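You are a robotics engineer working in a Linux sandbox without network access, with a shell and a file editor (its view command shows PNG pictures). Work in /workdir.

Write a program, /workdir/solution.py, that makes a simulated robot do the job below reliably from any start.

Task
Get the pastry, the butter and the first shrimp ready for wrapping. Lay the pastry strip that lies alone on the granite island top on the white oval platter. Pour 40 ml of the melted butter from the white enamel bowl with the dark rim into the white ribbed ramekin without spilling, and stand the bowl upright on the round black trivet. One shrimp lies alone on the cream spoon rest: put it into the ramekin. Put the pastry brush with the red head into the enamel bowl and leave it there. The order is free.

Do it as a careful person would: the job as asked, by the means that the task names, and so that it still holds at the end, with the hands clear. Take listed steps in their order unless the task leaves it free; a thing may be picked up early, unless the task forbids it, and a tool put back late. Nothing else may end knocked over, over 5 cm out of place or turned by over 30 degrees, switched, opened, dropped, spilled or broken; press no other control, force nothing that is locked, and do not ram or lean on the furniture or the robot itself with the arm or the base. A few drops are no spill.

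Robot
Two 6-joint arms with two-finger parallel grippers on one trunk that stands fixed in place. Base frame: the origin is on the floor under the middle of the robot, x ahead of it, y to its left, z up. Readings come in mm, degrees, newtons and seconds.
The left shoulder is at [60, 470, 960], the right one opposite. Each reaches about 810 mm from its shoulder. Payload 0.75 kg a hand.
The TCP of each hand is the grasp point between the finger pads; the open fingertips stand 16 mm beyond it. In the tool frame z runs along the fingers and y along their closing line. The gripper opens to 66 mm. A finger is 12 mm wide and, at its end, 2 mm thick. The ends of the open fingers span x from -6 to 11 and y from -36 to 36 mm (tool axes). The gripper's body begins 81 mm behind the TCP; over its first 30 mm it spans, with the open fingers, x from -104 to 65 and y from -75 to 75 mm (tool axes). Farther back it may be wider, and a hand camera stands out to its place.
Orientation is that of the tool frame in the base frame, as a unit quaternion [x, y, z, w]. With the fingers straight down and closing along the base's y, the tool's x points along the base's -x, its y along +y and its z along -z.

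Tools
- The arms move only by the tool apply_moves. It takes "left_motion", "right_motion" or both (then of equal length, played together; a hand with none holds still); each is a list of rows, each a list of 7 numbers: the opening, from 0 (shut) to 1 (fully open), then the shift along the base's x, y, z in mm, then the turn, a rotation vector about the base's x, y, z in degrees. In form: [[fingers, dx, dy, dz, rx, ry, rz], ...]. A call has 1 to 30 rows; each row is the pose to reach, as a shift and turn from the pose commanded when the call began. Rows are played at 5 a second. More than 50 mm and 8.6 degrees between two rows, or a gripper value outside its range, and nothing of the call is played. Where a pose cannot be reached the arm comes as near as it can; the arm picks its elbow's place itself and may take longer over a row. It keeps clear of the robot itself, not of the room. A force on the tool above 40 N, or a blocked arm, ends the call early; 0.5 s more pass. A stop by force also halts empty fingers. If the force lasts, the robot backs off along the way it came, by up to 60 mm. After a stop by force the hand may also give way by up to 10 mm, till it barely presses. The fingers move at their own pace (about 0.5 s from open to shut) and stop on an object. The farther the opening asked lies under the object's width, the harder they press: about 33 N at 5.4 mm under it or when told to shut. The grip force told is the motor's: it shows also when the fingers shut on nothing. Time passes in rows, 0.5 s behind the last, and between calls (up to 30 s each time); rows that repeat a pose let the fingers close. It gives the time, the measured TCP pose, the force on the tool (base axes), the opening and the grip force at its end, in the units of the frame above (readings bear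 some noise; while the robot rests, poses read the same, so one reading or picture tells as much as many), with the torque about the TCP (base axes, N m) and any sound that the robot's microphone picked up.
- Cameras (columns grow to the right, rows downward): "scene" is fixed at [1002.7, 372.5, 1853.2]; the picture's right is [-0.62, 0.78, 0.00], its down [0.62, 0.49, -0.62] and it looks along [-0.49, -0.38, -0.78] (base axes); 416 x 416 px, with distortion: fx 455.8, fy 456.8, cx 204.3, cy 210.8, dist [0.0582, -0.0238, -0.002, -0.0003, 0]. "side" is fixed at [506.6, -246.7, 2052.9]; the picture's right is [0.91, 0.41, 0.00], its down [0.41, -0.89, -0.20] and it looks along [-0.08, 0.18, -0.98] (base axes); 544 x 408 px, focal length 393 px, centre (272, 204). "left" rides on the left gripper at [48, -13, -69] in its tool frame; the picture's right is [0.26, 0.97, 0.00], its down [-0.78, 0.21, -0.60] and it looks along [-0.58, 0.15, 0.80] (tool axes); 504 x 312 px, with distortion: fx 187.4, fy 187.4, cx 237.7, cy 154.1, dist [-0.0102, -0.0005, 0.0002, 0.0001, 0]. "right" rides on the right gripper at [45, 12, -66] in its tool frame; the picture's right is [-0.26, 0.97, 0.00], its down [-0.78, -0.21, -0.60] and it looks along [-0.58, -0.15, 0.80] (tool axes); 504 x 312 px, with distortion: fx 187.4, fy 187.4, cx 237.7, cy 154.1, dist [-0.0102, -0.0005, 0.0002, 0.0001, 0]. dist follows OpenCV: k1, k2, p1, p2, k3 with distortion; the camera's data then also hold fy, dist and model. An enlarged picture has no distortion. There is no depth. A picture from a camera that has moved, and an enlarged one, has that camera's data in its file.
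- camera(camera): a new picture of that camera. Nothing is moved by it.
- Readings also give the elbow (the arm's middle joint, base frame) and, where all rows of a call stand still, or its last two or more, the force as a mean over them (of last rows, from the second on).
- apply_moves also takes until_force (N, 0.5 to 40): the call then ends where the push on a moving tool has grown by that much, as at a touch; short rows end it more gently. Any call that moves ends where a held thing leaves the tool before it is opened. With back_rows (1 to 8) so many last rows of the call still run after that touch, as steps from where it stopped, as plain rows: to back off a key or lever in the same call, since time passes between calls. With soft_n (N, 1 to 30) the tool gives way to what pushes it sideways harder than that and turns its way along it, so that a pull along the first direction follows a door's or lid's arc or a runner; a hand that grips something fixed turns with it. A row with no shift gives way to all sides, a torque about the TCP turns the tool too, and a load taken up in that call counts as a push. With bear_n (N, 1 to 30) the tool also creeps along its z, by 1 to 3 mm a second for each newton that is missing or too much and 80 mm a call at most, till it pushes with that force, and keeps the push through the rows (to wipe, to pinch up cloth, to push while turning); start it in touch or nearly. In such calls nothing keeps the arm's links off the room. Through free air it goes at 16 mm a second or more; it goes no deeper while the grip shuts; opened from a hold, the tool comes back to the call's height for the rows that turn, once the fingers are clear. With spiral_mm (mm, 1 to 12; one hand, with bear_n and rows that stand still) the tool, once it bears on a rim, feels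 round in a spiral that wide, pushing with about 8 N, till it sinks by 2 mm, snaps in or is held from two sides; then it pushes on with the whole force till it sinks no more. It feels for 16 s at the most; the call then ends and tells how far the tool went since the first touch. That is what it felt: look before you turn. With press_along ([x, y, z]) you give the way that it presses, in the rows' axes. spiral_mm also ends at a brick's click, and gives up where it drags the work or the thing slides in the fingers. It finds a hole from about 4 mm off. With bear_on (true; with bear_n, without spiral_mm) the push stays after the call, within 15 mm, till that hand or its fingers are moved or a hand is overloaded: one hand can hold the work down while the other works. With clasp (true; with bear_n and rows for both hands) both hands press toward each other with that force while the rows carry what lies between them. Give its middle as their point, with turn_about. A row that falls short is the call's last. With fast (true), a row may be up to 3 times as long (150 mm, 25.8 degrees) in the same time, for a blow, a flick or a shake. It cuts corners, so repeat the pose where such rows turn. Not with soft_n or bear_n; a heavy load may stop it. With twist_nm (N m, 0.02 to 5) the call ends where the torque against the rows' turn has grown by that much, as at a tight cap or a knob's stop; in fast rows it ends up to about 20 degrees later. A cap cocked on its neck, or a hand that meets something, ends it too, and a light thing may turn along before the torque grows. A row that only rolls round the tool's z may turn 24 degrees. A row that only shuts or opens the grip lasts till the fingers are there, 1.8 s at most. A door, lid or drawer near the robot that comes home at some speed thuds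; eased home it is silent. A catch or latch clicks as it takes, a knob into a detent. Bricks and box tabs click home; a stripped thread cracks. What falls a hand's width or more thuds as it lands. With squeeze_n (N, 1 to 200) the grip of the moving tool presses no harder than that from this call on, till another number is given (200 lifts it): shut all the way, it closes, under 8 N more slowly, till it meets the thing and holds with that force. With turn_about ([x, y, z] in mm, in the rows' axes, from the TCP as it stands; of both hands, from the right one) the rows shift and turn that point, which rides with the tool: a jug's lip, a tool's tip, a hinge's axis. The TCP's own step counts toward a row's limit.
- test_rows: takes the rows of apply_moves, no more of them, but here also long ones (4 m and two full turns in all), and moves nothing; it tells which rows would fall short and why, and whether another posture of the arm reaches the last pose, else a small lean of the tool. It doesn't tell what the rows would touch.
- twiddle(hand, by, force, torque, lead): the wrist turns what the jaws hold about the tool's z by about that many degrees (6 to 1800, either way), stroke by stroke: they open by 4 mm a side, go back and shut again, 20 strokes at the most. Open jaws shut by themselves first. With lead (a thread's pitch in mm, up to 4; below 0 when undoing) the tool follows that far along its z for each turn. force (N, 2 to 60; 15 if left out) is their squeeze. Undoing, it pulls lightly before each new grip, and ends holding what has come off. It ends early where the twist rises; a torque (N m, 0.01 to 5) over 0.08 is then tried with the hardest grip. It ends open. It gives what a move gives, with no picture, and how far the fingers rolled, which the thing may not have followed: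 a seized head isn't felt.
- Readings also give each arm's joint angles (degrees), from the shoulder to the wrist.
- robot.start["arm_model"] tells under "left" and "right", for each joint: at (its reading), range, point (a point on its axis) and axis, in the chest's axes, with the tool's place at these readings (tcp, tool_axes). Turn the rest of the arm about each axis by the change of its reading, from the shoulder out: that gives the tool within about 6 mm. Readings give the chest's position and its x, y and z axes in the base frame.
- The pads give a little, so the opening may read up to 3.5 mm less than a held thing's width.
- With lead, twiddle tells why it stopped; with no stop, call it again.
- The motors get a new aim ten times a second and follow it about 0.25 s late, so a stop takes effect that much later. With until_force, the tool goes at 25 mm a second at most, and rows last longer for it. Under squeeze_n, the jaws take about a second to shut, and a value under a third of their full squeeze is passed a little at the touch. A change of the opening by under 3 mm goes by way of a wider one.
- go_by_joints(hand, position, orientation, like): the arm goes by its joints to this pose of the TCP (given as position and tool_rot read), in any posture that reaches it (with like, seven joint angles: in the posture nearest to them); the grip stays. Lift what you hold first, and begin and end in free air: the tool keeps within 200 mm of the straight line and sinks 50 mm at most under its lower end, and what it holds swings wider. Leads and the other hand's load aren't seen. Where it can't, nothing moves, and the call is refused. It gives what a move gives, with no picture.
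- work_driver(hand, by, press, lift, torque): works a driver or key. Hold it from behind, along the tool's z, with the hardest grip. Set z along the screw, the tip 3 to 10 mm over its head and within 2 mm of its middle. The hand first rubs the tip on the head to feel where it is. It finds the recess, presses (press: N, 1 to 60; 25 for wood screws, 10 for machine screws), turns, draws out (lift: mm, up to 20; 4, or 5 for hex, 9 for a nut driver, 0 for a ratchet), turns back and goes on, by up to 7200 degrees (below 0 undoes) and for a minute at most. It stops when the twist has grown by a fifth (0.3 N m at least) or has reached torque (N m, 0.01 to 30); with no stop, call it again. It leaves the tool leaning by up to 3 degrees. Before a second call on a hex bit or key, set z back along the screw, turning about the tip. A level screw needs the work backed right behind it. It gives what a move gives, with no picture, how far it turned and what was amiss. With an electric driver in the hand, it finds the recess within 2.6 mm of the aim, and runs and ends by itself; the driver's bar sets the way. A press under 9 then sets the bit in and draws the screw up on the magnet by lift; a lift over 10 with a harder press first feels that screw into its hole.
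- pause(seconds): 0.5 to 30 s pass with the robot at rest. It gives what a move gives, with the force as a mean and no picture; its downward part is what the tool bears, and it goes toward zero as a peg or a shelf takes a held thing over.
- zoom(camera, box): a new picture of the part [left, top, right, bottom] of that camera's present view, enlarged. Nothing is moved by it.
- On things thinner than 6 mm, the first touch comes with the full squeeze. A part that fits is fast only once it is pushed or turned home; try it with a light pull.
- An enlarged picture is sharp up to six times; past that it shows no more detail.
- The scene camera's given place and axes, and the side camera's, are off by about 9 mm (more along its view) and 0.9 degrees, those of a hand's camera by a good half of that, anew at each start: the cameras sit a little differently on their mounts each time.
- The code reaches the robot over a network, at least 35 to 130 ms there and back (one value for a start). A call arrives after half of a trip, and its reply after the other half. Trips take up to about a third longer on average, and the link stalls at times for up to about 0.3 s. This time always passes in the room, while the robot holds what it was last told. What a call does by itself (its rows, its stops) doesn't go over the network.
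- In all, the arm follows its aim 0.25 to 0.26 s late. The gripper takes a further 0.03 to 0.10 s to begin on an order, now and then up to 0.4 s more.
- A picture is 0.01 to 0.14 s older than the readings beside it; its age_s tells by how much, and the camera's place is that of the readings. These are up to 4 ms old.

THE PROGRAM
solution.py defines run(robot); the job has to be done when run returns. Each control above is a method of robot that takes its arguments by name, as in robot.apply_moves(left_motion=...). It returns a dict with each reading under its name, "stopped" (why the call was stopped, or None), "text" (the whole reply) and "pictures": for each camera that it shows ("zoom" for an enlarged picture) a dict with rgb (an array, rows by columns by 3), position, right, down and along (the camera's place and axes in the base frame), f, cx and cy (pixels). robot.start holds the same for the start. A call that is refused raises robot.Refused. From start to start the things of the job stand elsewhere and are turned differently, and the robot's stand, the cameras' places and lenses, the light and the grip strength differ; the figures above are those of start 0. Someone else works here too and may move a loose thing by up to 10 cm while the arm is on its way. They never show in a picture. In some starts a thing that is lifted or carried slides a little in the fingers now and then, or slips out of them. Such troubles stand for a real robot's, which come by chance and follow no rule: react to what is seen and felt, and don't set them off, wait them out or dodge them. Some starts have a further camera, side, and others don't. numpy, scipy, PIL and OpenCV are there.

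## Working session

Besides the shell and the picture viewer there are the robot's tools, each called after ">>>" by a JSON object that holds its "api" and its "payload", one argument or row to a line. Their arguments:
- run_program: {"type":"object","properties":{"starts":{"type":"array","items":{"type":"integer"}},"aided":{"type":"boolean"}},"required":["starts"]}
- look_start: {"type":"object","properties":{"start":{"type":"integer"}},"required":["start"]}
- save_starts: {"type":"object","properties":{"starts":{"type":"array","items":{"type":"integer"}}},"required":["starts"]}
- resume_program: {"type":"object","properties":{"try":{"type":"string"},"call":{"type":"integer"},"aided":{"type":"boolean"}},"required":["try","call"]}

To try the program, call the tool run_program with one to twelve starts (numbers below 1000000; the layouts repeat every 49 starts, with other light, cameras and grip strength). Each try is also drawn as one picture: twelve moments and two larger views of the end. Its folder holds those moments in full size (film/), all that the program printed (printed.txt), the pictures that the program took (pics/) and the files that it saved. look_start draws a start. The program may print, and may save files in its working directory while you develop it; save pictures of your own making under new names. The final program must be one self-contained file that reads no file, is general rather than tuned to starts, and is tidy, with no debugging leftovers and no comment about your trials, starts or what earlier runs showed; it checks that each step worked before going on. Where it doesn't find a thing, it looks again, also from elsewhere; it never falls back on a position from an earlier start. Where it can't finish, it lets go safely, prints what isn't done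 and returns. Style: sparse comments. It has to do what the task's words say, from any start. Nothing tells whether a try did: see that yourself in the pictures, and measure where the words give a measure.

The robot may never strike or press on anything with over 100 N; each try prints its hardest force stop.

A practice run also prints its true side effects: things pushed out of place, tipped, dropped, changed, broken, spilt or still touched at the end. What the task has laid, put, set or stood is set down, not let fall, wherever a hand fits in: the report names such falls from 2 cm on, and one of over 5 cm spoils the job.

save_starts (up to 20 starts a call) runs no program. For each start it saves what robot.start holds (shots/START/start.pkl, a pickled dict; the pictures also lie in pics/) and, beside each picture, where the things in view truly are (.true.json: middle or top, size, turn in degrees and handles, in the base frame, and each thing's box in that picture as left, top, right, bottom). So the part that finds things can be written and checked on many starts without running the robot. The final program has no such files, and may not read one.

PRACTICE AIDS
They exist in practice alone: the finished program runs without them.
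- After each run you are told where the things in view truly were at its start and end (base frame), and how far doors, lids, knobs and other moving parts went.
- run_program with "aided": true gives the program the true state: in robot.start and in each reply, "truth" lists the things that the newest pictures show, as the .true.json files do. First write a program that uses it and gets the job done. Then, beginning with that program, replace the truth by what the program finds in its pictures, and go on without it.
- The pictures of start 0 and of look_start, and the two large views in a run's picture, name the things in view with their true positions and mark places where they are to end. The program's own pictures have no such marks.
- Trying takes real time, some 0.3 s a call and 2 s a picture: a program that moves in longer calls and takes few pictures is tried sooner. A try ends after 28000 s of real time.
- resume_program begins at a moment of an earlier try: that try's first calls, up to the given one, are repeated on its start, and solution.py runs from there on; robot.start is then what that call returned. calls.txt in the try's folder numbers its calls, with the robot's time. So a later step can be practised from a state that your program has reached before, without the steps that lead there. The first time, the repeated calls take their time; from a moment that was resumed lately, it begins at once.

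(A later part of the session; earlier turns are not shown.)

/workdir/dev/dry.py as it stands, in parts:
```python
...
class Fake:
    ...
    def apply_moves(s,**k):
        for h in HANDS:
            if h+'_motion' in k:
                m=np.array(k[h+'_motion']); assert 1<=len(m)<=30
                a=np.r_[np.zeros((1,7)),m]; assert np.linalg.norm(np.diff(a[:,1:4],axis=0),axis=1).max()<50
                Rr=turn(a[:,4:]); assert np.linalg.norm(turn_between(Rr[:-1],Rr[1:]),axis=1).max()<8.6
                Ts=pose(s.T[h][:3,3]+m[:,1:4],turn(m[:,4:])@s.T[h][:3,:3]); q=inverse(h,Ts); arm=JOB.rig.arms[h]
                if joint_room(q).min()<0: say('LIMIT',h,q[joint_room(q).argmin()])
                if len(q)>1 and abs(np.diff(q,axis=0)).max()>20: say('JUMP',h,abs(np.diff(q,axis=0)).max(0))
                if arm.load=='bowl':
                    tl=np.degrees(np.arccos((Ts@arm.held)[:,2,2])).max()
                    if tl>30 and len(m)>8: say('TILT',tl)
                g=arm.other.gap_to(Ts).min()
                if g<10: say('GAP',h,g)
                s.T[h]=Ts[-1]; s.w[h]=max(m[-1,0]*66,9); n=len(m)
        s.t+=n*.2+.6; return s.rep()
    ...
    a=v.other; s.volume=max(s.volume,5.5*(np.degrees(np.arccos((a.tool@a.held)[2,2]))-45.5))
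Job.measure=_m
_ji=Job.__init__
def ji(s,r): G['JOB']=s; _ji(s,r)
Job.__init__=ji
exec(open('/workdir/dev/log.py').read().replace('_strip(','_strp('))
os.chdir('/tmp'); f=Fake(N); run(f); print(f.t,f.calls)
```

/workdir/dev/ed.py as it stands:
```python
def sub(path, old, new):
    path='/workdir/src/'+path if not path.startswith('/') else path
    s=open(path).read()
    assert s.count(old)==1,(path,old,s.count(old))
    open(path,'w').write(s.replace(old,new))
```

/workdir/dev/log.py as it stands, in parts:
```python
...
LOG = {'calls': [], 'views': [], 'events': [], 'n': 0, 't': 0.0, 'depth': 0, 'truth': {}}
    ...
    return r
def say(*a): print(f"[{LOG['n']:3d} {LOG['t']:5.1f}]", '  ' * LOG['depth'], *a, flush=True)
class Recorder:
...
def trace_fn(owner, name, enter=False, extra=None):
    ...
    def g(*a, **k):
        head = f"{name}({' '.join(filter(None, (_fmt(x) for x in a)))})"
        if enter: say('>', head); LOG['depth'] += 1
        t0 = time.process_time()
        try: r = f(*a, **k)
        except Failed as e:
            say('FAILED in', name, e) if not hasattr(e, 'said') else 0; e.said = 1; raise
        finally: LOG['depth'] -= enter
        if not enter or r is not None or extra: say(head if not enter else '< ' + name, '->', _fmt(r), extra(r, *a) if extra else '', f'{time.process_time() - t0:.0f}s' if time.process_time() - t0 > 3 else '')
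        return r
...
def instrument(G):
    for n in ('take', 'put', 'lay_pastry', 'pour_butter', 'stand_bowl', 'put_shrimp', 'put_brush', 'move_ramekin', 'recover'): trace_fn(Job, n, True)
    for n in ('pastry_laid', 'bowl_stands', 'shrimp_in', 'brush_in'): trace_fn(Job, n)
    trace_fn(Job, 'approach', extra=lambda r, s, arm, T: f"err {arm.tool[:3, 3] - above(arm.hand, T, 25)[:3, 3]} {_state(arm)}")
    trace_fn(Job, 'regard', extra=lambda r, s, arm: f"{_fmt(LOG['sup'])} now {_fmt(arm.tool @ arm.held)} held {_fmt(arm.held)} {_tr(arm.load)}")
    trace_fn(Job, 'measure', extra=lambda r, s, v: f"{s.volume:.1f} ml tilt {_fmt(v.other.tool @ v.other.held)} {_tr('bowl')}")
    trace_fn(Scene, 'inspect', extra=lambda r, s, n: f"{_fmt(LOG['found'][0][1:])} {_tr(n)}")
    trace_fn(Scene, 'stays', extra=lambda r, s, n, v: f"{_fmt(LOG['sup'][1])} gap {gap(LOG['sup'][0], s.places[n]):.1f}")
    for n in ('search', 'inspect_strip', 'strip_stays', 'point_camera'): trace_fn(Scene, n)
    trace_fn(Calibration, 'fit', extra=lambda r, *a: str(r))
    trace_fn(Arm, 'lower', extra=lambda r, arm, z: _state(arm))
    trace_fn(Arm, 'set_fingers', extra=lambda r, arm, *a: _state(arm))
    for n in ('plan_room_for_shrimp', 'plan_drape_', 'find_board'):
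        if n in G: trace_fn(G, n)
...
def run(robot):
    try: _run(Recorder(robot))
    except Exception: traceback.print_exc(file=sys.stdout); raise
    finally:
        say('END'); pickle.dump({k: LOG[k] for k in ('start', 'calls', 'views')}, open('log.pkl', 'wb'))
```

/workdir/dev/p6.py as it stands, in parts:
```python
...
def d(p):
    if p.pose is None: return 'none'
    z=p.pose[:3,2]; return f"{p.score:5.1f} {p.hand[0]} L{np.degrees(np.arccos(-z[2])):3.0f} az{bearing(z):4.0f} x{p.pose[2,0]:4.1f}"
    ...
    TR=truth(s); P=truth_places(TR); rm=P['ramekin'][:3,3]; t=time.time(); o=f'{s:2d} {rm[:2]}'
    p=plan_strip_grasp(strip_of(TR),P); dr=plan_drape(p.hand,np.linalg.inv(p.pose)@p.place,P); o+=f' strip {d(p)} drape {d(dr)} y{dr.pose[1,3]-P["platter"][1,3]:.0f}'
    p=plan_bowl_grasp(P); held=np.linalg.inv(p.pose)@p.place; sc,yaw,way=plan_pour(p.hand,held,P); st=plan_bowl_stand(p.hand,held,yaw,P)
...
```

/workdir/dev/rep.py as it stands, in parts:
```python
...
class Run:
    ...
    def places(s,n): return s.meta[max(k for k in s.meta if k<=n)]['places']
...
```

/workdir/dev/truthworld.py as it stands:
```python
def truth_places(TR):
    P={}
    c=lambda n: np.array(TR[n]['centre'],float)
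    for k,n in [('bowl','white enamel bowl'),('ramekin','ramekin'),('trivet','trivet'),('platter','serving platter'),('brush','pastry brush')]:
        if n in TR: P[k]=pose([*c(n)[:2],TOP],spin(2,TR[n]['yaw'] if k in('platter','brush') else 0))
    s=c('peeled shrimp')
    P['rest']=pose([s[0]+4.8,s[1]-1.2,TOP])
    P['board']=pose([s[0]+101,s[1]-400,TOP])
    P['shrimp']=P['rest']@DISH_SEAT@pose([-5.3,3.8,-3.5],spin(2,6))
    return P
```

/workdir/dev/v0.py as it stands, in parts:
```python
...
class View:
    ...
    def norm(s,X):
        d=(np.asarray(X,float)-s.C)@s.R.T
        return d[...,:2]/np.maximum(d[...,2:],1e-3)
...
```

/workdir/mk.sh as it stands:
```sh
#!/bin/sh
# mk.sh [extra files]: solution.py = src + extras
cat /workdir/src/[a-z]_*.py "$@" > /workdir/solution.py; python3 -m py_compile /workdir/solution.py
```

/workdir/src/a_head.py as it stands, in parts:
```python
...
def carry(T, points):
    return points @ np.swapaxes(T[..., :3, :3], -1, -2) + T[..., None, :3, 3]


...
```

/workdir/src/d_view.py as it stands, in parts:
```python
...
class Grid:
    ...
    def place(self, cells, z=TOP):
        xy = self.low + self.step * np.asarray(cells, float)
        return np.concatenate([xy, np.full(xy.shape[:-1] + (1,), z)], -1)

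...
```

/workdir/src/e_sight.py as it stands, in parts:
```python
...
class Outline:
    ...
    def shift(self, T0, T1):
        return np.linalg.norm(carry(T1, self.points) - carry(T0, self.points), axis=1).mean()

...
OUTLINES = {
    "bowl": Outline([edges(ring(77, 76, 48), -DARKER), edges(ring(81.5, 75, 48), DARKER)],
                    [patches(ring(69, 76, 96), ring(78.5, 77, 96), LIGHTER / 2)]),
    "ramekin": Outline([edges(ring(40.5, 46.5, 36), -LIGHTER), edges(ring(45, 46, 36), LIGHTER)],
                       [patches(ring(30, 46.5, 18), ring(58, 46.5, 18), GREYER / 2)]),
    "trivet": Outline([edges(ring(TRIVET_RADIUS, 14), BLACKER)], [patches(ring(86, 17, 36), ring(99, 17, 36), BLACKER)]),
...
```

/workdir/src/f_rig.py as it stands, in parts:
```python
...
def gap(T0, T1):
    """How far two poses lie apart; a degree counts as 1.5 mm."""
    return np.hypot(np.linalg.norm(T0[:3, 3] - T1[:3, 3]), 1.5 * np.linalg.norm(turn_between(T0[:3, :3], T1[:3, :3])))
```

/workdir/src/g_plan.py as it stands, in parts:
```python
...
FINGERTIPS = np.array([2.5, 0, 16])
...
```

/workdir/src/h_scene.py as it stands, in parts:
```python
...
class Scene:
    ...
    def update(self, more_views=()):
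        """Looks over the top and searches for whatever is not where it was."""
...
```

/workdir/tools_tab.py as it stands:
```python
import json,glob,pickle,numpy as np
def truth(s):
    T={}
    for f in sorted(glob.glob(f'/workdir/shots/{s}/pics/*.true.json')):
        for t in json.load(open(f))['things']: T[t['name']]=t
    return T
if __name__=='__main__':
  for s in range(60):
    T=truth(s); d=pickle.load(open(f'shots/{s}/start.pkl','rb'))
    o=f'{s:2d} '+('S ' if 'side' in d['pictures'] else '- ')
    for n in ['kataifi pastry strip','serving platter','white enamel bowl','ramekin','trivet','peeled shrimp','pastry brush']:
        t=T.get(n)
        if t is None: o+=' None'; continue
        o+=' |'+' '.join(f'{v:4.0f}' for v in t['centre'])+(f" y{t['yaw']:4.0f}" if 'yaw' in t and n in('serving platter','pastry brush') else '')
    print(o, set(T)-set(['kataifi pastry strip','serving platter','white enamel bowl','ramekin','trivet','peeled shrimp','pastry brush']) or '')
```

```bash
cd /workdir/dev && python3 - <<'EOF'
from ed import sub
sub('/workdir/dev/log.py','''def say(*a): print(f"[{LOG['n']:3d} {LOG['t']:5.1f}]", '  ' * LOG['depth'], *a, flush=True)''',
'''DEV = open('dev.txt', 'w')
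def say(*a): print(f"[{LOG['n']:3d} {LOG['t']:5.1f}]", '  ' * LOG['depth'], *a, flush=True, file=DEV)''')
sub('/workdir/dev/log.py','''('pastry_laid', 'bowl_stands', 'shrimp_in', 'brush_in')''','''('pastry_laid', 'bowl_stands', 'shrimp_in', 'brush_in', 'ramekin_back')''')
sub('/workdir/dev/log.py','''        say('END'); pickle''','''        say('END'); print('t', LOG['t'], 'calls', LOG['n'], 'fails', LOG.get('fails', []), 'ml', LOG.get('ml')); pickle''')
sub('/workdir/dev/log.py','''            say('FAILED in', name, e) if not hasattr(e, 'said') else 0; e.said = 1; raise''',
'''            if not hasattr(e, 'said'): say('FAILED in', name, e); LOG.setdefault('fails', []).append(f"{LOG['n']} {name}: {str(e)[:50]}")
            e.said = 1; raise''')
sub('/workdir/dev/log.py','''extra=lambda r, s, v: f"{s.volume:.1f} ml''','''extra=lambda r, s, v: f"{LOG.update(ml=round(float(s.volume), 1)) or s.volume:.1f} ml''')
sub('/workdir/dev/log.py','''gap {gap(LOG['sup'][0], s.places[n]):.1f}''','''shift {OUTLINES[n].shift(LOG['sup'][0], s.places[n]):.1f}''')
sub('/workdir/dev/dry.py','''Job.measure=_m''','''Job.measure=_m
shows_shrimp=shows_brush=lambda *a:True''')
sub('/workdir/dev/dry.py','''s.w[h]=max(m[-1,0]*66,9)''','''s.w[h]=max(m[-1,0]*66,9)''')
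sub('/workdir/dev/p6.py','''o+=f' strip {d(p)} drape''','''o+=f' strip in{106-np.linalg.norm((p.place[:3,3]-carry(p.pose,FINGERTIPS[None])[0])[:2]):.0f} {d(p)} drape''')
EOF
(OMP_NUM_THREADS=1 python3 p6.py $(seq 0 2 48) > /tmp/p6a.txt 2>&1 &) ; OMP_NUM_THREADS=1 timeout 560 python3 p6.py $(seq 1 2 48) > /tmp/p6b.txt 2>&1; cat /tmp/p6a.txt /tmp/p6b.txt | sort -n | sed 's/| bowl.*| room/| room/' | cut -c1-260
```

```text
 0 [600.   0.] strip in30  -2.9 l L 15 az  -9 x-0.3 drape  -2.8 l L 15 az -82 x-0.3 y77 | room 0/0 shr -19.0 l L 54 az -37 x-0.6 put  -7.4 l L 47 az -31 x-0.1 z26 | brush  -0.1 r L 18 az  -9 x-0.3   0.0 r L 52 az  80 x-0.8 5
 1 [500.   0.] strip in30  -1.0 l L  6 az  -9 x 0.1 drape  -1.0 l L  6 az -90 x 0.1 y80 | room 0/0 shr  -4.8 l L 44 az -64 x 0.6 put  -3.9 l L 29 az -42 x 0.2 z18 | brush  -0.0 r L  9 az  15 x-0.2   0.0 r L 43 az  90 x-0.7 24
 2 [500. -50.] strip in30  -1.0 l L  6 az  -9 x 0.1 drape  -1.0 l L  6 az -90 x 0.1 y80 | room 33/-120  -1.2 r L 16 az  20 x 0.3 shr  -2.9 r L 39 az  22 x-0.6 put  -2.5 r L 29 az  82 x 0.0 z17 | brush   0.0 r L  0 az  39 x 0.0   0.0 r L 34 az  90 x-0.6 27
 3 [550. -50.] strip in30  -1.3 l L 15 az  -9 x 0.3 drape  -1.2 l L 15 az -90 x 0.3 y83 | room 100/-90  -2.3 r L 28 az  30 x-0.5 shr  -2.7 r L 56 az  28 x-0.8 put  -2.5 r L 33 az  71 x-0.3 z17 | brush  -0.0 r L  9 az  55 x 0.2   0.0 r L 43 az  80 x 0.7 16
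 4 [ 500. -100.] strip in30  -1.1 l L 15 az  -9 x-0.3 drape  -1.0 l L 15 az -90 x-0.3 y78 | room 22/-150  -0.6 r L  0 az-140 x-0.0 shr  -1.9 r L 36 az  16 x-0.6 put  -2.5 r L 34 az  97 x-0.1 z17 | brush   0.0 r L  0 az-175 x 0.0   0.0 r L 34 az  90 x-0.6 28
 5 [550.   0.] strip in30  -1.2 l L  6 az  -9 x 0.1 drape  -1.1 l L  6 az -90 x 0.1 y80 | room 125/-105  -3.5 r L 40 az  30 x-0.6 shr  -4.3 r L 58 az  35 x-0.8 put  -2.6 r L 27 az  74 x-0.2 z17 | brush  -2.8 r L 42 az -73 x-0.7   0.0 r L 76 az  90 x-1.0 22
 6 [600. -50.] strip in30  -2.7 l L 24 az  -9 x 0.4 drape  -2.5 l L 24 az -82 x 0.4 y84 | room 125/-90  -3.9 r L 40 az  30 x-0.6 shr  -5.7 r L 58 az  35 x-0.8 put  -2.7 r L 27 az  29 x-0.2 z17 | brush  -0.1 r L 18 az  24 x-0.3   0.0 r L 52 az  90 x-0.8 10
 7 [550. -50.] strip in30  -1.3 l L 15 az  -9 x 0.3 drape  -1.2 l L 15 az -90 x 0.3 y83 | room 100/-90  -2.2 r L 28 az  20 x-0.5 shr  -2.6 r L 57 az  22 x-0.8 put  -2.5 r L 33 az  71 x-0.3 z17 | brush  -0.0 r L  9 az  94 x 0.2   0.0 r L 43 az  80 x 0.7 17
 8 [550. -50.] strip in30  -1.3 l L 15 az  -9 x 0.3 drape  -1.2 l L 15 az -90 x 0.3 y83 | room 100/-90  -2.2 r L 28 az  20 x-0.5 shr  -2.6 r L 57 az  22 x-0.8 put  -2.5 r L 33 az  71 x-0.3 z17 | brush   0.0 r L  0 az -23 x-0.0   0.0 r L 34 az  80 x 0.6 18
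 9 [500.   0.] strip in30  -1.0 l L  6 az  -9 x 0.1 drape  -1.0 l L  6 az -90 x 0.1 y80 | room 0/0 shr  -4.8 l L 44 az -64 x 0.6 put  -3.9 l L 29 az -42 x 0.2 z18 | brush   0.0 r L  0 az 141 x 0.0   0.0 r L 34 az  90 x-0.6 36
10 [550. -50.] strip in30  -1.3 l L 15 az  -9 x 0.3 drape  -1.2 l L 15 az -90 x 0.3 y83 | room 100/-90  -2.6 r L 28 az  30 x-0.5 shr  -2.6 r L 57 az  22 x-0.8 put  -2.5 r L 33 az  71 x-0.3 z17 | brush  -5.8 r L 42 az -65 x-0.7   0.0 r L 76 az  80 x-1.0 19
11 [ 550. -100.] strip in30  -1.5 l L 24 az  -9 x 0.4 drape  -1.2 l L 24 az -90 x 0.4 y85 | room 80/135  -1.2 r L 20 az  10 x-0.3 shr  -2.3 r L 49 az  46 x-0.7 put  -2.5 r L 32 az  76 x-0.2 z17 | brush   0.0 r L  0 az  49 x-0.0   0.0 r L 34 az  90 x 0.6 16
12 [550. -50.] strip in30  -1.3 l L 15 az  -9 x 0.3 drape  -1.2 l L 15 az -90 x 0.3 y83 | room 100/-105  -2.3 r L 28 az  30 x-0.5 shr  -2.6 r L 56 az  28 x-0.8 put  -2.5 r L 33 az  86 x-0.3 z17 | brush  -1.7 r L 36 az -65 x-0.6   0.0 r L 70 az  80 x-0.9 17
13 [500. -50.] strip in30  -1.0 l L  6 az  -9 x 0.1 drape  -1.0 l L  6 az -90 x 0.1 y80 | room 33/-120  -1.2 r L 16 az  20 x 0.3 shr  -3.0 r L 39 az  22 x-0.6 put  -2.7 r L 29 az  97 x 0.0 z17 | brush  -0.0 r L  9 az   3 x-0.2   0.0 r L 43 az  90 x-0.7 26
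14 [ 550. -100.] strip in30  -1.5 l L 24 az  -9 x 0.4 drape  -1.2 l L 24 az -90 x 0.4 y85 | room 33/-135  -1.4 r L 16 az  10 x 0.3 shr  -3.3 r L 42 az  24 x-0.6 put  -2.5 r L 29 az  88 x-0.0 z17 | brush   0.0 r L  0 az  44 x-0.0   0.0 r L 34 az  90 x 0.6 15
15 [550. -50.] strip in30  -1.3 l L 15 az  -9 x 0.3 drape  -1.2 l L 15 az -90 x 0.3 y83 | room 100/165  -2.5 r L 28 az  50 x-0.5 shr  -2.6 r L 57 az  22 x-0.8 put  -2.5 r L 33 az  -4 x-0.3 z17 | brush  -0.0 r L  6 az  71 x 0.1   0.0 r L 40 az  80 x 0.6 20
16 [ 550. -100.] strip in30  -1.5 l L 24 az  -9 x 0.4 drape  -1.2 l L 24 az -90 x 0.4 y85 | room 33/-135  -1.4 r L 20 az  10 x 0.3 shr  -3.3 r L 42 az  24 x-0.6 put  -2.5 r L 29 az  88 x-0.0 z17 | brush  -0.1 r L 15 az   6 x-0.3   0.0 r L 49 az  90 x-0.8 14
17 [550.   0.] strip in30  -1.1 l L  9 az  -9 x 0.2 drape  -1.0 l L  9 az -90 x 0.2 y81 | room 0/0 shr  -8.2 l L 49 az -51 x-0.6 put  -6.2 l L 43 az -46 x-0.2 z24 | brush   0.0 r L  0 az-142 x 0.0   0.0 r L 34 az  90 x-0.6 24
18 [500. -50.] strip in30  -1.0 l L  6 az  -9 x 0.1 drape  -1.0 l L  6 az -90 x 0.1 y80 | room 33/-120  -1.3 r L 24 az  50 x-0.4 shr  -2.9 r L 39 az  22 x-0.6 put  -2.5 r L 29 az  82 x 0.0 z17 | brush   0.0 r L  0 az 178 x 0.0   0.0 r L 34 az  90 x-0.6 29
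19 [500.   0.] strip in30  -1.0 l L  6 az  -9 x 0.1 drape  -1.0 l L  6 az -90 x 0.1 y80 | room 0/0 shr  -4.8 l L 44 az -64 x 0.6 put  -3.9 l L 29 az -42 x 0.2 z18 | brush   0.0 r L  0 az  48 x 0.0   0.0 r L 34 az  90 x-0.6 29
20 [600.   0.] strip in30  -2.9 l L 15 az  -9 x-0.3 drape  -2.8 l L 15 az -82 x-0.3 y77 | room 100/165  -6.0 l L 48 az -60 x-0.7 shr -12.2 l L 61 az -15 x-0.9 put  -2.2 l L 28 az -54 x-0.2 z12 | brush  -0.0 r L  3 az-162 x 0.1   0.0 r L 37 az  80 x 0.6 7
21 [550.   0.] strip in30  -1.1 l L  9 az  -9 x 0.2 drape  -1.0 l L  9 az -90 x 0.2 y81 | room 125/-90  -3.5 r L 40 az  30 x-0.6 shr  -4.3 r L 58 az  35 x-0.8 put  -2.6 r L 27 az  59 x-0.2 z17 | brush  -0.0 r L  3 az-121 x 0.1   0.0 r L 37 az  90 x 0.6 21
22 [550. -50.] strip in30  -1.3 l L 15 az  -9 x 0.3 drape  -1.2 l L 15 az -90 x 0.3 y83 | room 100/165  -2.3 r L 28 az  50 x-0.5 shr  -2.6 r L 57 az  22 x-0.8 put  -2.5 r L 33 az  -4 x-0.3 z17 | brush   0.0 r L  0 az  55 x-0.0   0.0 r L 34 az  80 x 0.6 22
23 [550.   0.] strip in30  -1.1 l L  9 az  -9 x 0.2 drape  -1.0 l L  9 az -90 x 0.2 y81 | room 125/-90  -3.7 r L 40 az  40 x-0.6 shr  -4.3 r L 58 az  35 x-0.8 put  -2.6 r L 27 az  59 x-0.2 z17 | brush  -0.2 r L 21 az  20 x-0.4   0.0 r L 55 az  90 x-0.8 20
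24 [450. -50.] strip in30  -1.0 l L  6 az  -9 x 0.1 drape  -1.0 l L  6 az -90 x 0.1 y80 | room 33/-105  -0.5 r L  4 az -10 x 0.1 shr  -1.7 r L 38 az  27 x-0.6 put  -2.5 r L 28 az  74 x-0.0 z17 | brush   0.0 r L  0 az -68 x 0.0   0.0 r L 34 az  90 x-0.6 32
25 [600. -50.] strip in30  -2.7 l L 24 az  -9 x 0.4 drape  -2.5 l L 24 az -82 x 0.4 y84 | room 100/-165  -3.8 r L 40 az  60 x-0.6 shr  -5.3 r L 58 az  35 x-0.8 put  -2.6 r L 27 az  74 x-0.2 z17 | brush  -0.1 r L  6 az   0 x-0.1   0.0 r L 28 az  90 x 0.5 15
26 [500.   0.] strip in30  -1.0 l L  6 az  -9 x 0.1 drape  -1.0 l L  6 az -90 x 0.1 y80 | room 0/0 shr  -4.8 l L 44 az -64 x 0.6 put  -3.9 l L 29 az -42 x 0.2 z18 | brush  -0.3 r L 27 az -62 x-0.5   0.0 r L 61 az  90 x-0.9 33
27 [500.   0.] strip in30  -1.0 l L  6 az  -9 x 0.1 drape  -1.0 l L  6 az -90 x 0.1 y80 | room 0/0 shr  -4.8 l L 44 az -64 x 0.6 put  -3.9 l L 29 az -42 x 0.2 z18 | brush   0.0 r L  0 az -11 x 0.0   0.0 r L 34 az  90 x-0.6 28
28 [550. -50.] strip in30  -1.3 l L 15 az  -9 x 0.3 drape  -1.2 l L 15 az -90 x 0.3 y83 | room 100/-90  -2.3 r L 28 az  30 x-0.5 shr  -2.6 r L 57 az  22 x-0.8 put  -2.5 r L 33 az  71 x-0.3 z17 | brush   0.0 r L  0 az 168 x 0.0   0.0 r L 34 az  80 x-0.6 17
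29 [500. -50.] strip in30  -1.0 l L  6 az  -9 x 0.1 drape  -1.0 l L  6 az -90 x 0.1 y80 | room 33/-120  -1.2 r L 24 az  40 x-0.4 shr  -2.9 r L 39 az  22 x-0.6 put  -2.5 r L 29 az  82 x 0.0 z17 | brush   0.0 r L  0 az  37 x-0.0   0.0 r L 34 az  90 x 0.6 24
30 [ 500. -100.] strip in30  -1.1 l L 15 az  -9 x-0.3 drape  -1.0 l L 15 az -90 x-0.3 y78 | room 33/-105  -0.6 r L  4 az -30 x 0.1 shr  -1.7 r L 38 az  27 x-0.6 put  -2.5 r L 28 az  89 x-0.0 z17 | brush   0.0 r L  0 az 138 x-0.0   0.0 r L 34 az  90 x 0.6 19
31 [550.   0.] strip in30  -1.1 l L  9 az  -9 x 0.2 drape  -1.0 l L  9 az -90 x 0.2 y81 | room 125/-90  -3.5 r L 40 az  30 x-0.6 shr  -4.3 r L 58 az  35 x-0.8 put  -2.6 r L 27 az  59 x-0.2 z17 | brush   0.0 r L  0 az-108 x-0.0   0.0 r L 34 az  90 x 0.6 24
32 [500. -50.] strip in30  -1.0 l L  6 az  -9 x 0.1 drape  -1.0 l L  6 az -90 x 0.1 y80 | room 33/-120  -1.2 r L 16 az  10 x 0.3 shr  -2.9 r L 39 az  22 x-0.6 put  -2.5 r L 29 az  67 x 0.0 z17 | brush   0.0 r L  0 az-130 x-0.0   0.0 r L 34 az  90 x 0.6 22
33 [600. -50.] strip in30  -2.7 l L 24 az  -9 x 0.4 drape  -2.5 l L 24 az -82 x 0.4 y84 | room 125/-90  -4.3 r L 40 az  40 x-0.6 shr  -6.0 r L 58 az  35 x-0.8 put  -2.7 r L 27 az  29 x-0.2 z17 | brush   0.0 r L  0 az  27 x-0.0   0.0 r L 34 az  90 x 0.6 10
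34 [550. -50.] strip in30  -1.3 l L 15 az  -9 x 0.3 drape  -1.2 l L 15 az -90 x 0.3 y83 | room 80/-165  -2.2 r L 28 az  60 x-0.5 shr  -2.7 r L 55 az  34 x-0.8 put  -2.8 r L 33 az  33 x-0.3 z17 | brush   0.0 r L  0 az 177 x 0.0   0.0 r L 34 az  80 x-0.6 25
35 [600. -50.] strip in30  -2.7 l L 24 az  -9 x 0.4 drape  -2.5 l L 24 az -82 x 0.4 y84 | room 125/-90  -3.9 r L 40 az  30 x-0.6 shr  -5.7 r L 58 az  35 x-0.8 put  -2.7 r L 27 az  29 x-0.2 z17 | brush   0.0 r L  0 az   0 x-0.0   0.0 r L 34 az  90 x 0.6 11
36 [500. -50.] strip in30  -1.0 l L  6 az  -9 x 0.1 drape  -1.0 l L  6 az -90 x 0.1 y80 | room 33/-120  -1.2 r L 24 az  40 x-0.4 shr  -2.9 r L 39 az  22 x-0.6 put  -2.5 r L 29 az  82 x 0.0 z17 | brush   0.0 r L  0 az -13 x 0.0   0.0 r L 34 az  90 x-0.6 26
37 [ 550. -100.] strip in30  -1.5 l L 24 az  -9 x 0.4 drape  -1.2 l L 24 az -90 x 0.4 y85 | room 80/165  -1.2 r L 24 az  50 x-0.4 shr  -2.2 r L 46 az  31 x-0.7 put  -2.5 r L 29 az -13 x-0.1 z17 | brush  -0.0 r L  3 az  22 x-0.1   0.0 r L 37 az  90 x-0.6 17
38 [550. -50.] strip in30  -1.3 l L 15 az  -9 x 0.3 drape  -1.2 l L 15 az -90 x 0.3 y83 | room 100/-90  -2.5 r L 28 az  30 x-0.5 shr  -2.6 r L 57 az  22 x-0.8 put  -2.5 r L 33 az  71 x-0.3 z17 | brush  -5.9 r L 45 az -66 x-0.7   0.0 r L 79 az  80 x-1.0 18
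39 [500. -50.] strip in30  -1.0 l L  6 az  -9 x 0.1 drape  -1.0 l L  6 az -90 x 0.1 y80 | room 33/-120  -1.1 r L 16 az  -0 x 0.3 shr  -2.9 r L 39 az  22 x-0.6 put  -2.5 r L 29 az  67 x 0.0 z17 | brush  -0.0 r L  3 az -44 x 0.1   0.0 r L 37 az  90 x 0.6 25
40 [500.   0.] strip in30  -1.0 l L  6 az  -9 x 0.1 drape  -1.0 l L  6 az -90 x 0.1 y80 | room 0/0 shr  -4.8 l L 44 az -64 x 0.6 put  -3.9 l L 29 az -42 x 0.2 z18 | brush   0.0 r L  0 az  66 x-0.0   0.0 r L 34 az  90 x 0.6 30
41 [550. -50.] strip in30  -1.3 l L 15 az  -9 x 0.3 drape  -1.2 l L 15 az -90 x 0.3 y83 | room 100/-90  -2.2 r L 28 az  20 x-0.5 shr  -2.6 r L 57 az  22 x-0.8 put  -2.5 r L 33 az  71 x-0.3 z17 | brush  -2.6 r L 42 az  85 x-0.7   0.0 r L 76 az  80 x-1.0 17
42 [500. -50.] strip in30  -1.0 l L  6 az  -9 x 0.1 drape  -1.0 l L  6 az -90 x 0.1 y80 | room 33/-120  -1.2 r L 24 az  40 x-0.4 shr  -2.9 r L 39 az  22 x-0.6 put  -2.5 r L 29 az  82 x 0.0 z17 | brush   0.0 r L  0 az-120 x-0.0   0.0 r L 34 az  90 x 0.6 25
43 [550. -50.] strip in30  -1.3 l L 15 az  -9 x 0.3 drape  -1.2 l L 15 az -90 x 0.3 y83 | room 100/-90  -2.2 r L 28 az  20 x-0.5 shr  -2.6 r L 57 az  22 x-0.8 put  -2.5 r L 33 az  71 x-0.3 z17 | brush   0.0 r L  0 az  58 x 0.0   0.0 r L 34 az  80 x-0.6 16
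44 [ 550. -100.] strip in30  -1.5 l L 24 az  -9 x 0.4 drape  -1.2 l L 24 az -90 x 0.4 y85 | room 80/165  -1.0 r L 20 az  10 x 0.3 shr  -2.2 r L 46 az  31 x-0.7 put  -2.5 r L 29 az  77 x-0.1 z17 | brush   0.0 r L  0 az -37 x-0.0   0.0 r L 34 az  90 x 0.6 21
45 [600. -50.] strip in30  -2.7 l L 24 az  -9 x 0.4 drape  -2.5 l L 24 az -82 x 0.4 y84 | room 125/-90  -3.9 r L 40 az  30 x-0.6 shr  -5.3 r L 58 az  35 x-0.8 put  -2.7 r L 27 az  29 x-0.2 z17 | brush  -0.3 r L 24 az -43 x-0.4   0.0 r L 58 az  90 x-0.8 10
47 [500. -50.] strip in30  -1.0 l L  6 az  -9 x 0.1 drape  -1.0 l L  6 az -90 x 0.1 y80 | room 33/-120  -1.2 r L 24 az  40 x-0.4 shr  -2.9 r L 39 az  22 x-0.6 put  -2.5 r L 29 az  82 x 0.0 z17 | brush   0.0 r L  0 az  10 x 0.0   0.0 r L 34 az  90 x-0.6 26
```

```bash
cd /workdir/dev && (timeout 300 python3 dry.py 3 2>&1 | tail -5 | cut -c1-300; cd /workdir/dev; grep -c . dev.txt; grep -E "LIMIT|JUMP|GAP|TILT|FAILED" dev.txt | head); cd /workdir && ./mk.sh dev/log.py
```

```text
t 533.2999999999994 calls 392 fails [] ml 38.9
533.2999999999994 392
155
[159 199.7]    TILT 52.70132892384292
[163 205.9]    TILT 42.87601185684774
```

>>> {"api": "run_program", "payload": {
  "starts": [0,1,2,3,5,6,10,11,17,20,24,38],
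  "aided": true
}}

```text
start 0: the program ran to its end; ended at 625 s after 607 calls; force stops 6, the hardest at 40 N; side effects: none; picture: runs/013_start0/film.png
truly, at the start (base frame, mm): kataifi pastry strip middle [578.0, 101.0, 919.0]; serving platter middle [610.0, 250.0, 928.0], turned -90.0 degrees; white enamel bowl middle [661.0, -208.0, 953.0], turned -174.0 degrees; ramekin middle [600.0, 0.0, 937.0], turned -90.0 degrees; trivet middle [425.0, -72.0, 923.0], turned -90.0 degrees; peeled shrimp middle [684.0, 33.0, 932.0]; pastry brush middle [589.0, -378.0, 920.0], turned 171.0 degrees
truly, at the end (base frame, mm): kataifi pastry strip middle [605.0, 254.0, 927.0]; serving platter middle [610.0, 250.0, 928.0], turned -90.0 degrees; white enamel bowl middle [426.0, -72.0, 971.0], turned -175.0 degrees; ramekin middle [600.0, 0.0, 937.0], turned -90.0 degrees; trivet middle [425.0, -72.0, 923.0], turned -90.0 degrees; peeled shrimp middle [691.0, 57.0, 939.0]; pastry brush middle [447.0, -22.0, 1001.0], turned -110.0 degrees
Not done: put the shrimp into the ramekin (stopped in row 7 (left hand): the force on the tool passed its limit at 40 N (the readings are from after the stop); the commanded pose is now the measured one).
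t 625.3 calls 607 fails ['331 approach: stopped in row 3 (left hand): the force on the too', '407 approach: stopped in row 9 (left hand): the force on the too', '426 approach: stopped in row 9 (left hand): the force on the too', '445 approach: stopped in row 4 (left hand): the force on the too', '464 approach: stopped in row 5 (left hand): the force on the too', '483 approach: stopped in row 7 (left hand): the force on the too'] ml 40.1

start 1: the program ran to its end; ended at 901 s after 771 calls; force stops 0; side effects: none; picture: runs/013_start1/film.png
truly, at the start (base frame, mm): kataifi pastry strip middle [478.0, 101.0, 919.0]; serving platter middle [510.0, 250.0, 928.0], turned -90.0 degrees; white enamel bowl middle [490.0, -150.0, 953.0], turned -90.0 degrees; ramekin middle [500.0, 0.0, 937.0], turned -90.0 degrees; trivet middle [330.0, -29.0, 923.0], turned -96.0 degrees; peeled shrimp middle [584.0, 33.0, 932.0]; pastry brush middle [527.0, -294.0, 920.0], turned -165.0 degrees; cream spoon rest middle [624.0, 32.0, 941.0], turned -90.0 degrees; lemon middle [640.0, -660.0, 942.0], turned -60.0 degrees
truly, at the end (base frame, mm): kataifi pastry strip middle [568.0, 113.0, 922.0]; serving platter middle [510.0, 252.0, 928.0], turned -89.0 degrees; white enamel bowl middle [330.0, -29.0, 971.0], turned -95.0 degrees; ramekin middle [499.0, 1.0, 937.0], turned -89.0 degrees; trivet middle [330.0, -29.0, 923.0], turned -96.0 degrees; peeled shrimp middle [507.0, -2.0, 930.0]; pastry brush middle [333.0, 27.0, 1001.0], turned -87.0 degrees; lemon middle [640.0, -660.0, 942.0], turned -60.0 degrees; garlic bulb middle [630.0, -760.0, 940.0], turned -90.0 degrees
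Not done: lay the pastry on the platter (the pastry has moved).
t 901.2 calls 771 fails ['137 approach: the pastry has moved', '170 approach: the pastry has moved', '211 approach: the pastry has moved', '244 approach: the pastry has moved', '283 approach: the pastry has moved', '513 approach: the shrimp has slipped'] ml 39.7

start 2: the program ran to its end; ended at 736 s after 628 calls; force stops 0; side effects: none; picture: runs/013_start2/film.png
truly, at the start (base frame, mm): kataifi pastry strip middle [478.0, 51.0, 919.0]; serving platter middle [510.0, 200.0, 928.0], turned -90.0 degrees; white enamel bowl middle [521.0, -212.0, 953.0], turned -2.0 degrees; ramekin middle [500.0, -50.0, 937.0], turned -90.0 degrees; trivet middle [342.0, -155.0, 923.0], turned 163.0 degrees; peeled shrimp middle [584.0, -17.0, 932.0]; pastry brush middle [505.0, -445.0, 920.0], turned 39.0 degrees; cream spoon rest middle [624.0, -18.0, 941.0], turned -90.0 degrees
truly, at the end (base frame, mm): kataifi pastry strip middle [509.0, 224.0, 928.0]; serving platter middle [510.0, 200.0, 928.0], turned -91.0 degrees; white enamel bowl middle [343.0, -154.0, 971.0], turned -13.0 degrees; ramekin middle [475.0, -41.0, 937.0], turned -98.0 degrees; trivet middle [342.0, -155.0, 923.0], turned 163.0 degrees; peeled shrimp middle [483.0, -25.0, 930.0]; pastry brush middle [347.0, -102.0, 999.0], turned -92.0 degrees; lemon middle [640.0, -710.0, 942.0], turned -60.0 degrees; garlic bulb middle [630.0, -810.0, 940.0], turned -90.0 degrees
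t 736.1 calls 628 fails ['142 approach: the pastry has moved'] ml 41.1

start 3: the program ran to its end; ended at 676 s after 645 calls; force stops 0; side effects: none; picture: runs/013_start3/film.png
truly, at the start (base frame, mm): kataifi pastry strip middle [528.0, 51.0, 919.0]; serving platter middle [560.0, 200.0, 928.0], turned -90.0 degrees; white enamel bowl middle [540.0, -200.0, 953.0], turned -90.0 degrees; ramekin middle [550.0, -50.0, 937.0], turned -90.0 degrees; trivet middle [381.0, -108.0, 923.0], turned -180.0 degrees; peeled shrimp middle [634.0, -17.0, 932.0]; pastry brush middle [577.0, -420.0, 920.0], turned -125.0 degrees
truly, at the end (base frame, mm): kataifi pastry strip middle [551.0, 198.0, 926.0]; serving platter middle [560.0, 200.0, 928.0], turned -90.0 degrees; white enamel bowl middle [384.0, -105.0, 971.0], turned -82.0 degrees; ramekin middle [556.0, -48.0, 937.0], turned -102.0 degrees; trivet middle [381.0, -108.0, 923.0], turned -180.0 degrees; peeled shrimp middle [564.0, -43.0, 930.0]; pastry brush middle [580.0, -421.0, 920.0], turned -125.0 degrees; lemon middle [690.0, -710.0, 942.0], turned -60.0 degrees
Not done: put the brush into the bowl (there is no room or reach to put the brush down).
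t 675.5 calls 645 fails ['515 put: there is no room or reach to put the brush down', '533 put: there is no room or reach to put the brush down', '551 put: there is no room or reach to put the brush down', '569 put: there is no room or reach to put the brush down', '587 put: there is no room or reach to put the brush down', '605 put: there is no room or reach to put the brush down'] ml 42.5

start 5: the program ran to its end; ended at 573 s after 444 calls; force stops 0; side effects: none; picture: runs/013_start5/film.png
truly, at the start (base frame, mm): kataifi pastry strip middle [528.0, 101.0, 919.0]; serving platter middle [560.0, 250.0, 928.0], turned -90.0 degrees; white enamel bowl middle [540.0, -150.0, 953.0], turned -90.0 degrees; ramekin middle [550.0, 0.0, 937.0], turned -90.0 degrees; trivet middle [380.0, -6.0, 923.0], turned 174.0 degrees; peeled shrimp middle [634.0, 33.0, 932.0]; pastry brush middle [639.0, -382.0, 920.0], turned 97.0 degrees
truly, at the end (base frame, mm): kataifi pastry strip middle [580.0, 254.0, 926.0]; serving platter middle [560.0, 250.0, 928.0], turned -90.0 degrees; white enamel bowl middle [380.0, -5.0, 971.0], turned -91.0 degrees; ramekin middle [549.0, 2.0, 937.0], turned -88.0 degrees; trivet middle [380.0, -6.0, 923.0], turned 174.0 degrees; peeled shrimp middle [558.0, -1.0, 934.0]; pastry brush middle [385.0, 50.0, 1001.0], turned -91.0 degrees; lemon middle [690.0, -660.0, 942.0], turned -60.0 degrees
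t 572.7 calls 444 fails [] ml 41.1

start 6: the program ran to its end; ended at 667 s after 562 calls; force stops 0; side effects: none; picture: runs/013_start6/film.png
truly, at the start (base frame, mm): kataifi pastry strip middle [578.0, 51.0, 919.0]; serving platter middle [610.0, 200.0, 928.0], turned -90.0 degrees; white enamel bowl middle [590.0, -200.0, 953.0], turned -90.0 degrees; ramekin middle [600.0, -50.0, 937.0], turned -90.0 degrees; trivet middle [425.0, -122.0, 923.0], turned -90.0 degrees; peeled shrimp middle [684.0, -17.0, 932.0]; pastry brush middle [599.0, -441.0, 920.0], turned -156.0 degrees
truly, at the end (base frame, mm): kataifi pastry strip middle [598.0, 200.0, 926.0]; serving platter middle [610.0, 200.0, 928.0], turned -90.0 degrees; white enamel bowl middle [425.0, -117.0, 971.0], turned -96.0 degrees; ramekin middle [604.0, -50.0, 937.0], turned -99.0 degrees; trivet middle [425.0, -122.0, 923.0], turned -90.0 degrees; peeled shrimp middle [614.0, -48.0, 930.0]; pastry brush middle [436.0, -64.0, 1000.0], turned -100.0 degrees
t 667.2 calls 562 fails [] ml 39.2

start 10: the program ran to its end; ended at 876 s after 825 calls; force stops 0; side effects: none; picture: runs/013_start10/film.png
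truly, at the start (base frame, mm): kataifi pastry strip middle [528.0, 51.0, 919.0]; serving platter middle [560.0, 200.0, 928.0], turned -90.0 degrees; white enamel bowl middle [540.0, -200.0, 953.0], turned -90.0 degrees; ramekin middle [550.0, -50.0, 937.0], turned -90.0 degrees; trivet middle [385.0, -158.0, 923.0], turned -87.0 degrees; peeled shrimp middle [634.0, -17.0, 932.0]; pastry brush middle [663.0, -389.0, 920.0], turned 95.0 degrees
truly, at the end (base frame, mm): kataifi pastry strip middle [541.0, 204.0, 929.0]; serving platter middle [560.0, 200.0, 928.0], turned -90.0 degrees; white enamel bowl middle [387.0, -156.0, 971.0], turned -80.0 degrees; ramekin middle [551.0, -46.0, 937.0], turned -97.0 degrees; trivet middle [385.0, -158.0, 923.0], turned -87.0 degrees; peeled shrimp middle [634.0, -17.0, 932.0]; pastry brush middle [382.0, -102.0, 1000.0], turned -90.0 degrees; lemon middle [690.0, -710.0, 942.0], turned -60.0 degrees
Not done: put the shrimp into the ramekin (there is no room or reach to take the shrimp).
t 876.2 calls 825 fails ['387 approach: the shrimp has moved', '439 approach: the shrimp has moved', '479 plan_room_for_shrimp: there is no room or reach to take the shrimp', '519 plan_room_for_shrimp: there is no room or reach to take the shrimp', '559 plan_room_for_shrimp: there is no room or reach to take the shrimp', '599 plan_room_for_shrimp: there is no room or reach to take the shrimp'] ml 42.0

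start 11: the program ran to its end; ended at 727 s after 667 calls; force stops 0; side effects: none; picture: runs/013_start11/film.png
truly, at the start (base frame, mm): kataifi pastry strip middle [528.0, 1.0, 919.0]; serving platter middle [560.0, 150.0, 928.0], turned -90.0 degrees; white enamel bowl middle [597.0, -296.0, 953.0], turned -82.0 degrees; ramekin middle [550.0, -100.0, 937.0], turned -90.0 degrees; trivet middle [391.0, -213.0, 923.0], turned -167.0 degrees; peeled shrimp middle [634.0, -67.0, 932.0]; pastry brush middle [552.0, -502.0, 920.0], turned 49.0 degrees
truly, at the end (base frame, mm): kataifi pastry strip middle [555.0, 151.0, 926.0]; serving platter middle [560.0, 150.0, 928.0], turned -90.0 degrees; white enamel bowl middle [390.0, -209.0, 971.0], turned -83.0 degrees; ramekin middle [553.0, -97.0, 937.0], turned -85.0 degrees; trivet middle [391.0, -213.0, 923.0], turned -167.0 degrees; peeled shrimp middle [566.0, -97.0, 930.0]; pastry brush middle [392.0, -155.0, 1001.0], turned -91.0 degrees
t 727.2 calls 667 fails ['381 approach: the platter has moved', '434 approach: the platter has moved'] ml 41.1

start 17: the program ran to its end; ended at 557 s after 459 calls; force stops 0; side effects: none; picture: runs/013_start17/film.png
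truly, at the start (base frame, mm): kataifi pastry strip middle [528.0, 101.0, 919.0]; serving platter middle [560.0, 250.0, 928.0], turned -90.0 degrees; white enamel bowl middle [574.0, -152.0, 953.0], turned -94.0 degrees; ramekin middle [550.0, 0.0, 937.0], turned -90.0 degrees; trivet middle [383.0, -84.0, 923.0], turned 177.0 degrees; peeled shrimp middle [634.0, 33.0, 932.0]; pastry brush middle [448.0, -380.0, 920.0], turned -142.0 degrees
truly, at the end (base frame, mm): kataifi pastry strip middle [552.0, 256.0, 926.0]; serving platter middle [560.0, 250.0, 928.0], turned -90.0 degrees; white enamel bowl middle [384.0, -81.0, 971.0], turned -90.0 degrees; ramekin middle [549.0, 3.0, 937.0], turned -89.0 degrees; trivet middle [383.0, -84.0, 923.0], turned 177.0 degrees; peeled shrimp middle [554.0, 4.0, 934.0]; pastry brush middle [430.0, -113.0, 1001.0], turned 137.0 degrees; lemon middle [690.0, -660.0, 942.0], turned -60.0 degrees
t 557.0 calls 459 fails [] ml 40.1

start 20: the program ran to its end; ended at 1935 s after 2207 calls; force stops 8, the hardest at 40 N; side effects: trivet tipped; trivet on the floor; trivet was pushed out of place; ramekin was pushed out of place; picture: runs/013_start20/film.png
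truly, at the start (base frame, mm): kataifi pastry strip middle [578.0, 101.0, 919.0]; serving platter middle [610.0, 250.0, 928.0], turned -90.0 degrees; white enamel bowl middle [623.0, -143.0, 953.0], turned 175.0 degrees; ramekin middle [600.0, 0.0, 937.0], turned -90.0 degrees; trivet middle [429.0, -102.0, 923.0], turned 89.0 degrees; peeled shrimp middle [684.0, 33.0, 932.0]; pastry brush middle [479.0, -301.0, 920.0], turned 18.0 degrees
truly, at the end (base frame, mm): kataifi pastry strip middle [589.0, 256.0, 929.0]; serving platter middle [610.0, 250.0, 928.0], turned -90.0 degrees; white enamel bowl middle [641.0, -135.0, 953.0], turned 177.0 degrees; ramekin middle [510.0, 71.0, 937.0], turned -129.0 degrees; trivet middle [302.0, -72.0, 34.0], turned 71.0 degrees; peeled shrimp middle [506.0, 64.0, 933.0]; pastry brush middle [479.0, -301.0, 920.0], turned 18.0 degrees
Not done: pour the butter (stopped in row 4 (right hand): the force on the tool passed its limit at 40 N (the readings are from after the stop); the commanded pose is now the measured one).
Not done: stand the bowl on the trivet (the trivet cannot be found).
Not done: put the brush into the bowl (there is no room or reach to take the brush).
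t 1935.0 calls 2207 fails ['203 pour_butter: stopped in row 4 (right hand): the force on the to', '234 pour_butter: stopped in row 6 (right hand): the force on the to', '265 pour_butter: stopped in row 10 (right hand): the force on the t', '302 pour_butter: stopped in row 5 (right hand): the force on the to', '327 pour_butter: stopped in row 6 (right hand): the force on the to', '370 pour_butter: stopped in row 4 (right hand): the force on the to', '402 approach: the trivet has moved', '483 inspect: the trivet cannot be found', '548 inspect: the trivet cannot be found', '631 inspect: the trivet cannot be found', '699 inspect: the trivet cannot be found', '786 inspect: the trivet cannot be found', '854 inspect: the trivet cannot be found', '937 inspect: the trivet cannot be found', '1005 inspect: the trivet cannot be found', '1090 inspect: the trivet cannot be found', '1159 inspect: the trivet cannot be found', '1244 inspect: the trivet cannot be found', '1246 lower: stopped in row 3 (right hand): the force on the to', '1333 take: there is no room or reach to take the shrimp', '1415 inspect: the trivet cannot be found', '1530 approach: the rest has moved', '1612 inspect: the trivet cannot be found', '1667 put_brush: there is no room or reach to take the brush', '1748 inspect: the trivet cannot be found', '1758 put_brush: there is no room or reach to take the brush', '1839 inspect: the trivet cannot be found', '1849 put_brush: there is no room or reach to take the brush', '1930 inspect: the trivet cannot be found', '1940 put_brush: there is no room or reach to take the brush', '2021 inspect: the trivet cannot be found', '2031 put_brush: there is no room or reach to take the brush', '2112 inspect: the trivet cannot be found', '2122 put_brush: there is no room or reach to take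 the brush', '2203 inspect: the trivet cannot be found'] ml 0.0

start 24: the program ran to its end; ended at 845 s after 718 calls; force stops 0; side effects: none; picture: runs/013_start24/film.png
truly, at the start (base frame, mm): kataifi pastry strip middle [428.0, 51.0, 919.0]; serving platter middle [460.0, 200.0, 928.0], turned -90.0 degrees; white enamel bowl middle [527.0, -209.0, 953.0], turned 96.0 degrees; ramekin middle [450.0, -50.0, 937.0], turned -90.0 degrees; trivet middle [295.0, -159.0, 923.0], turned -25.0 degrees; peeled shrimp middle [534.0, -17.0, 932.0]; pastry brush middle [494.0, -457.0, 920.0], turned -68.0 degrees; cream spoon rest middle [574.0, -18.0, 941.0], turned -90.0 degrees
truly, at the end (base frame, mm): kataifi pastry strip middle [441.0, 197.0, 929.0]; serving platter middle [459.0, 200.0, 928.0], turned -91.0 degrees; white enamel bowl middle [294.0, -158.0, 971.0], turned 98.0 degrees; ramekin middle [441.0, -74.0, 937.0], turned -88.0 degrees; trivet middle [295.0, -159.0, 923.0], turned -25.0 degrees; peeled shrimp middle [444.0, -66.0, 930.0]; pastry brush middle [292.0, -103.0, 1001.0], turned -89.0 degrees; lemon middle [590.0, -710.0, 942.0], turned -60.0 degrees; garlic bulb middle [580.0, -810.0, 940.0], turned -90.0 degrees
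t 845.1 calls 718 fails ['176 approach: the brush has moved', '226 approach: the brush has moved', '275 approach: the brush has moved', '618 approach: the brush has moved'] ml 40.1

start 38: the program ran to its end; ended at 712 s after 601 calls; force stops 0; side effects: none; picture: runs/013_start38/film.png
truly, at the start (base frame, mm): kataifi pastry strip middle [528.0, 51.0, 919.0]; serving platter middle [560.0, 200.0, 928.0], turned -90.0 degrees; white enamel bowl middle [540.0, -200.0, 953.0], turned -90.0 degrees; ramekin middle [550.0, -50.0, 937.0], turned -90.0 degrees; trivet middle [384.0, -157.0, 923.0], turned 8.0 degrees; peeled shrimp middle [634.0, -17.0, 932.0]; pastry brush middle [668.0, -404.0, 920.0], turned 94.0 degrees
truly, at the end (base frame, mm): kataifi pastry strip middle [592.0, 223.0, 928.0]; serving platter middle [560.0, 200.0, 928.0], turned -90.0 degrees; white enamel bowl middle [387.0, -153.0, 971.0], turned -87.0 degrees; ramekin middle [553.0, -46.0, 937.0], turned -97.0 degrees; trivet middle [384.0, -157.0, 923.0], turned 8.0 degrees; peeled shrimp middle [563.0, -43.0, 930.0]; pastry brush middle [385.0, -105.0, 997.0], turned -91.0 degrees; lemon middle [690.0, -710.0, 942.0], turned -60.0 degrees
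t 711.7 calls 601 fails ['537 put: there is no room or reach to put the brush down'] ml 41.1
```

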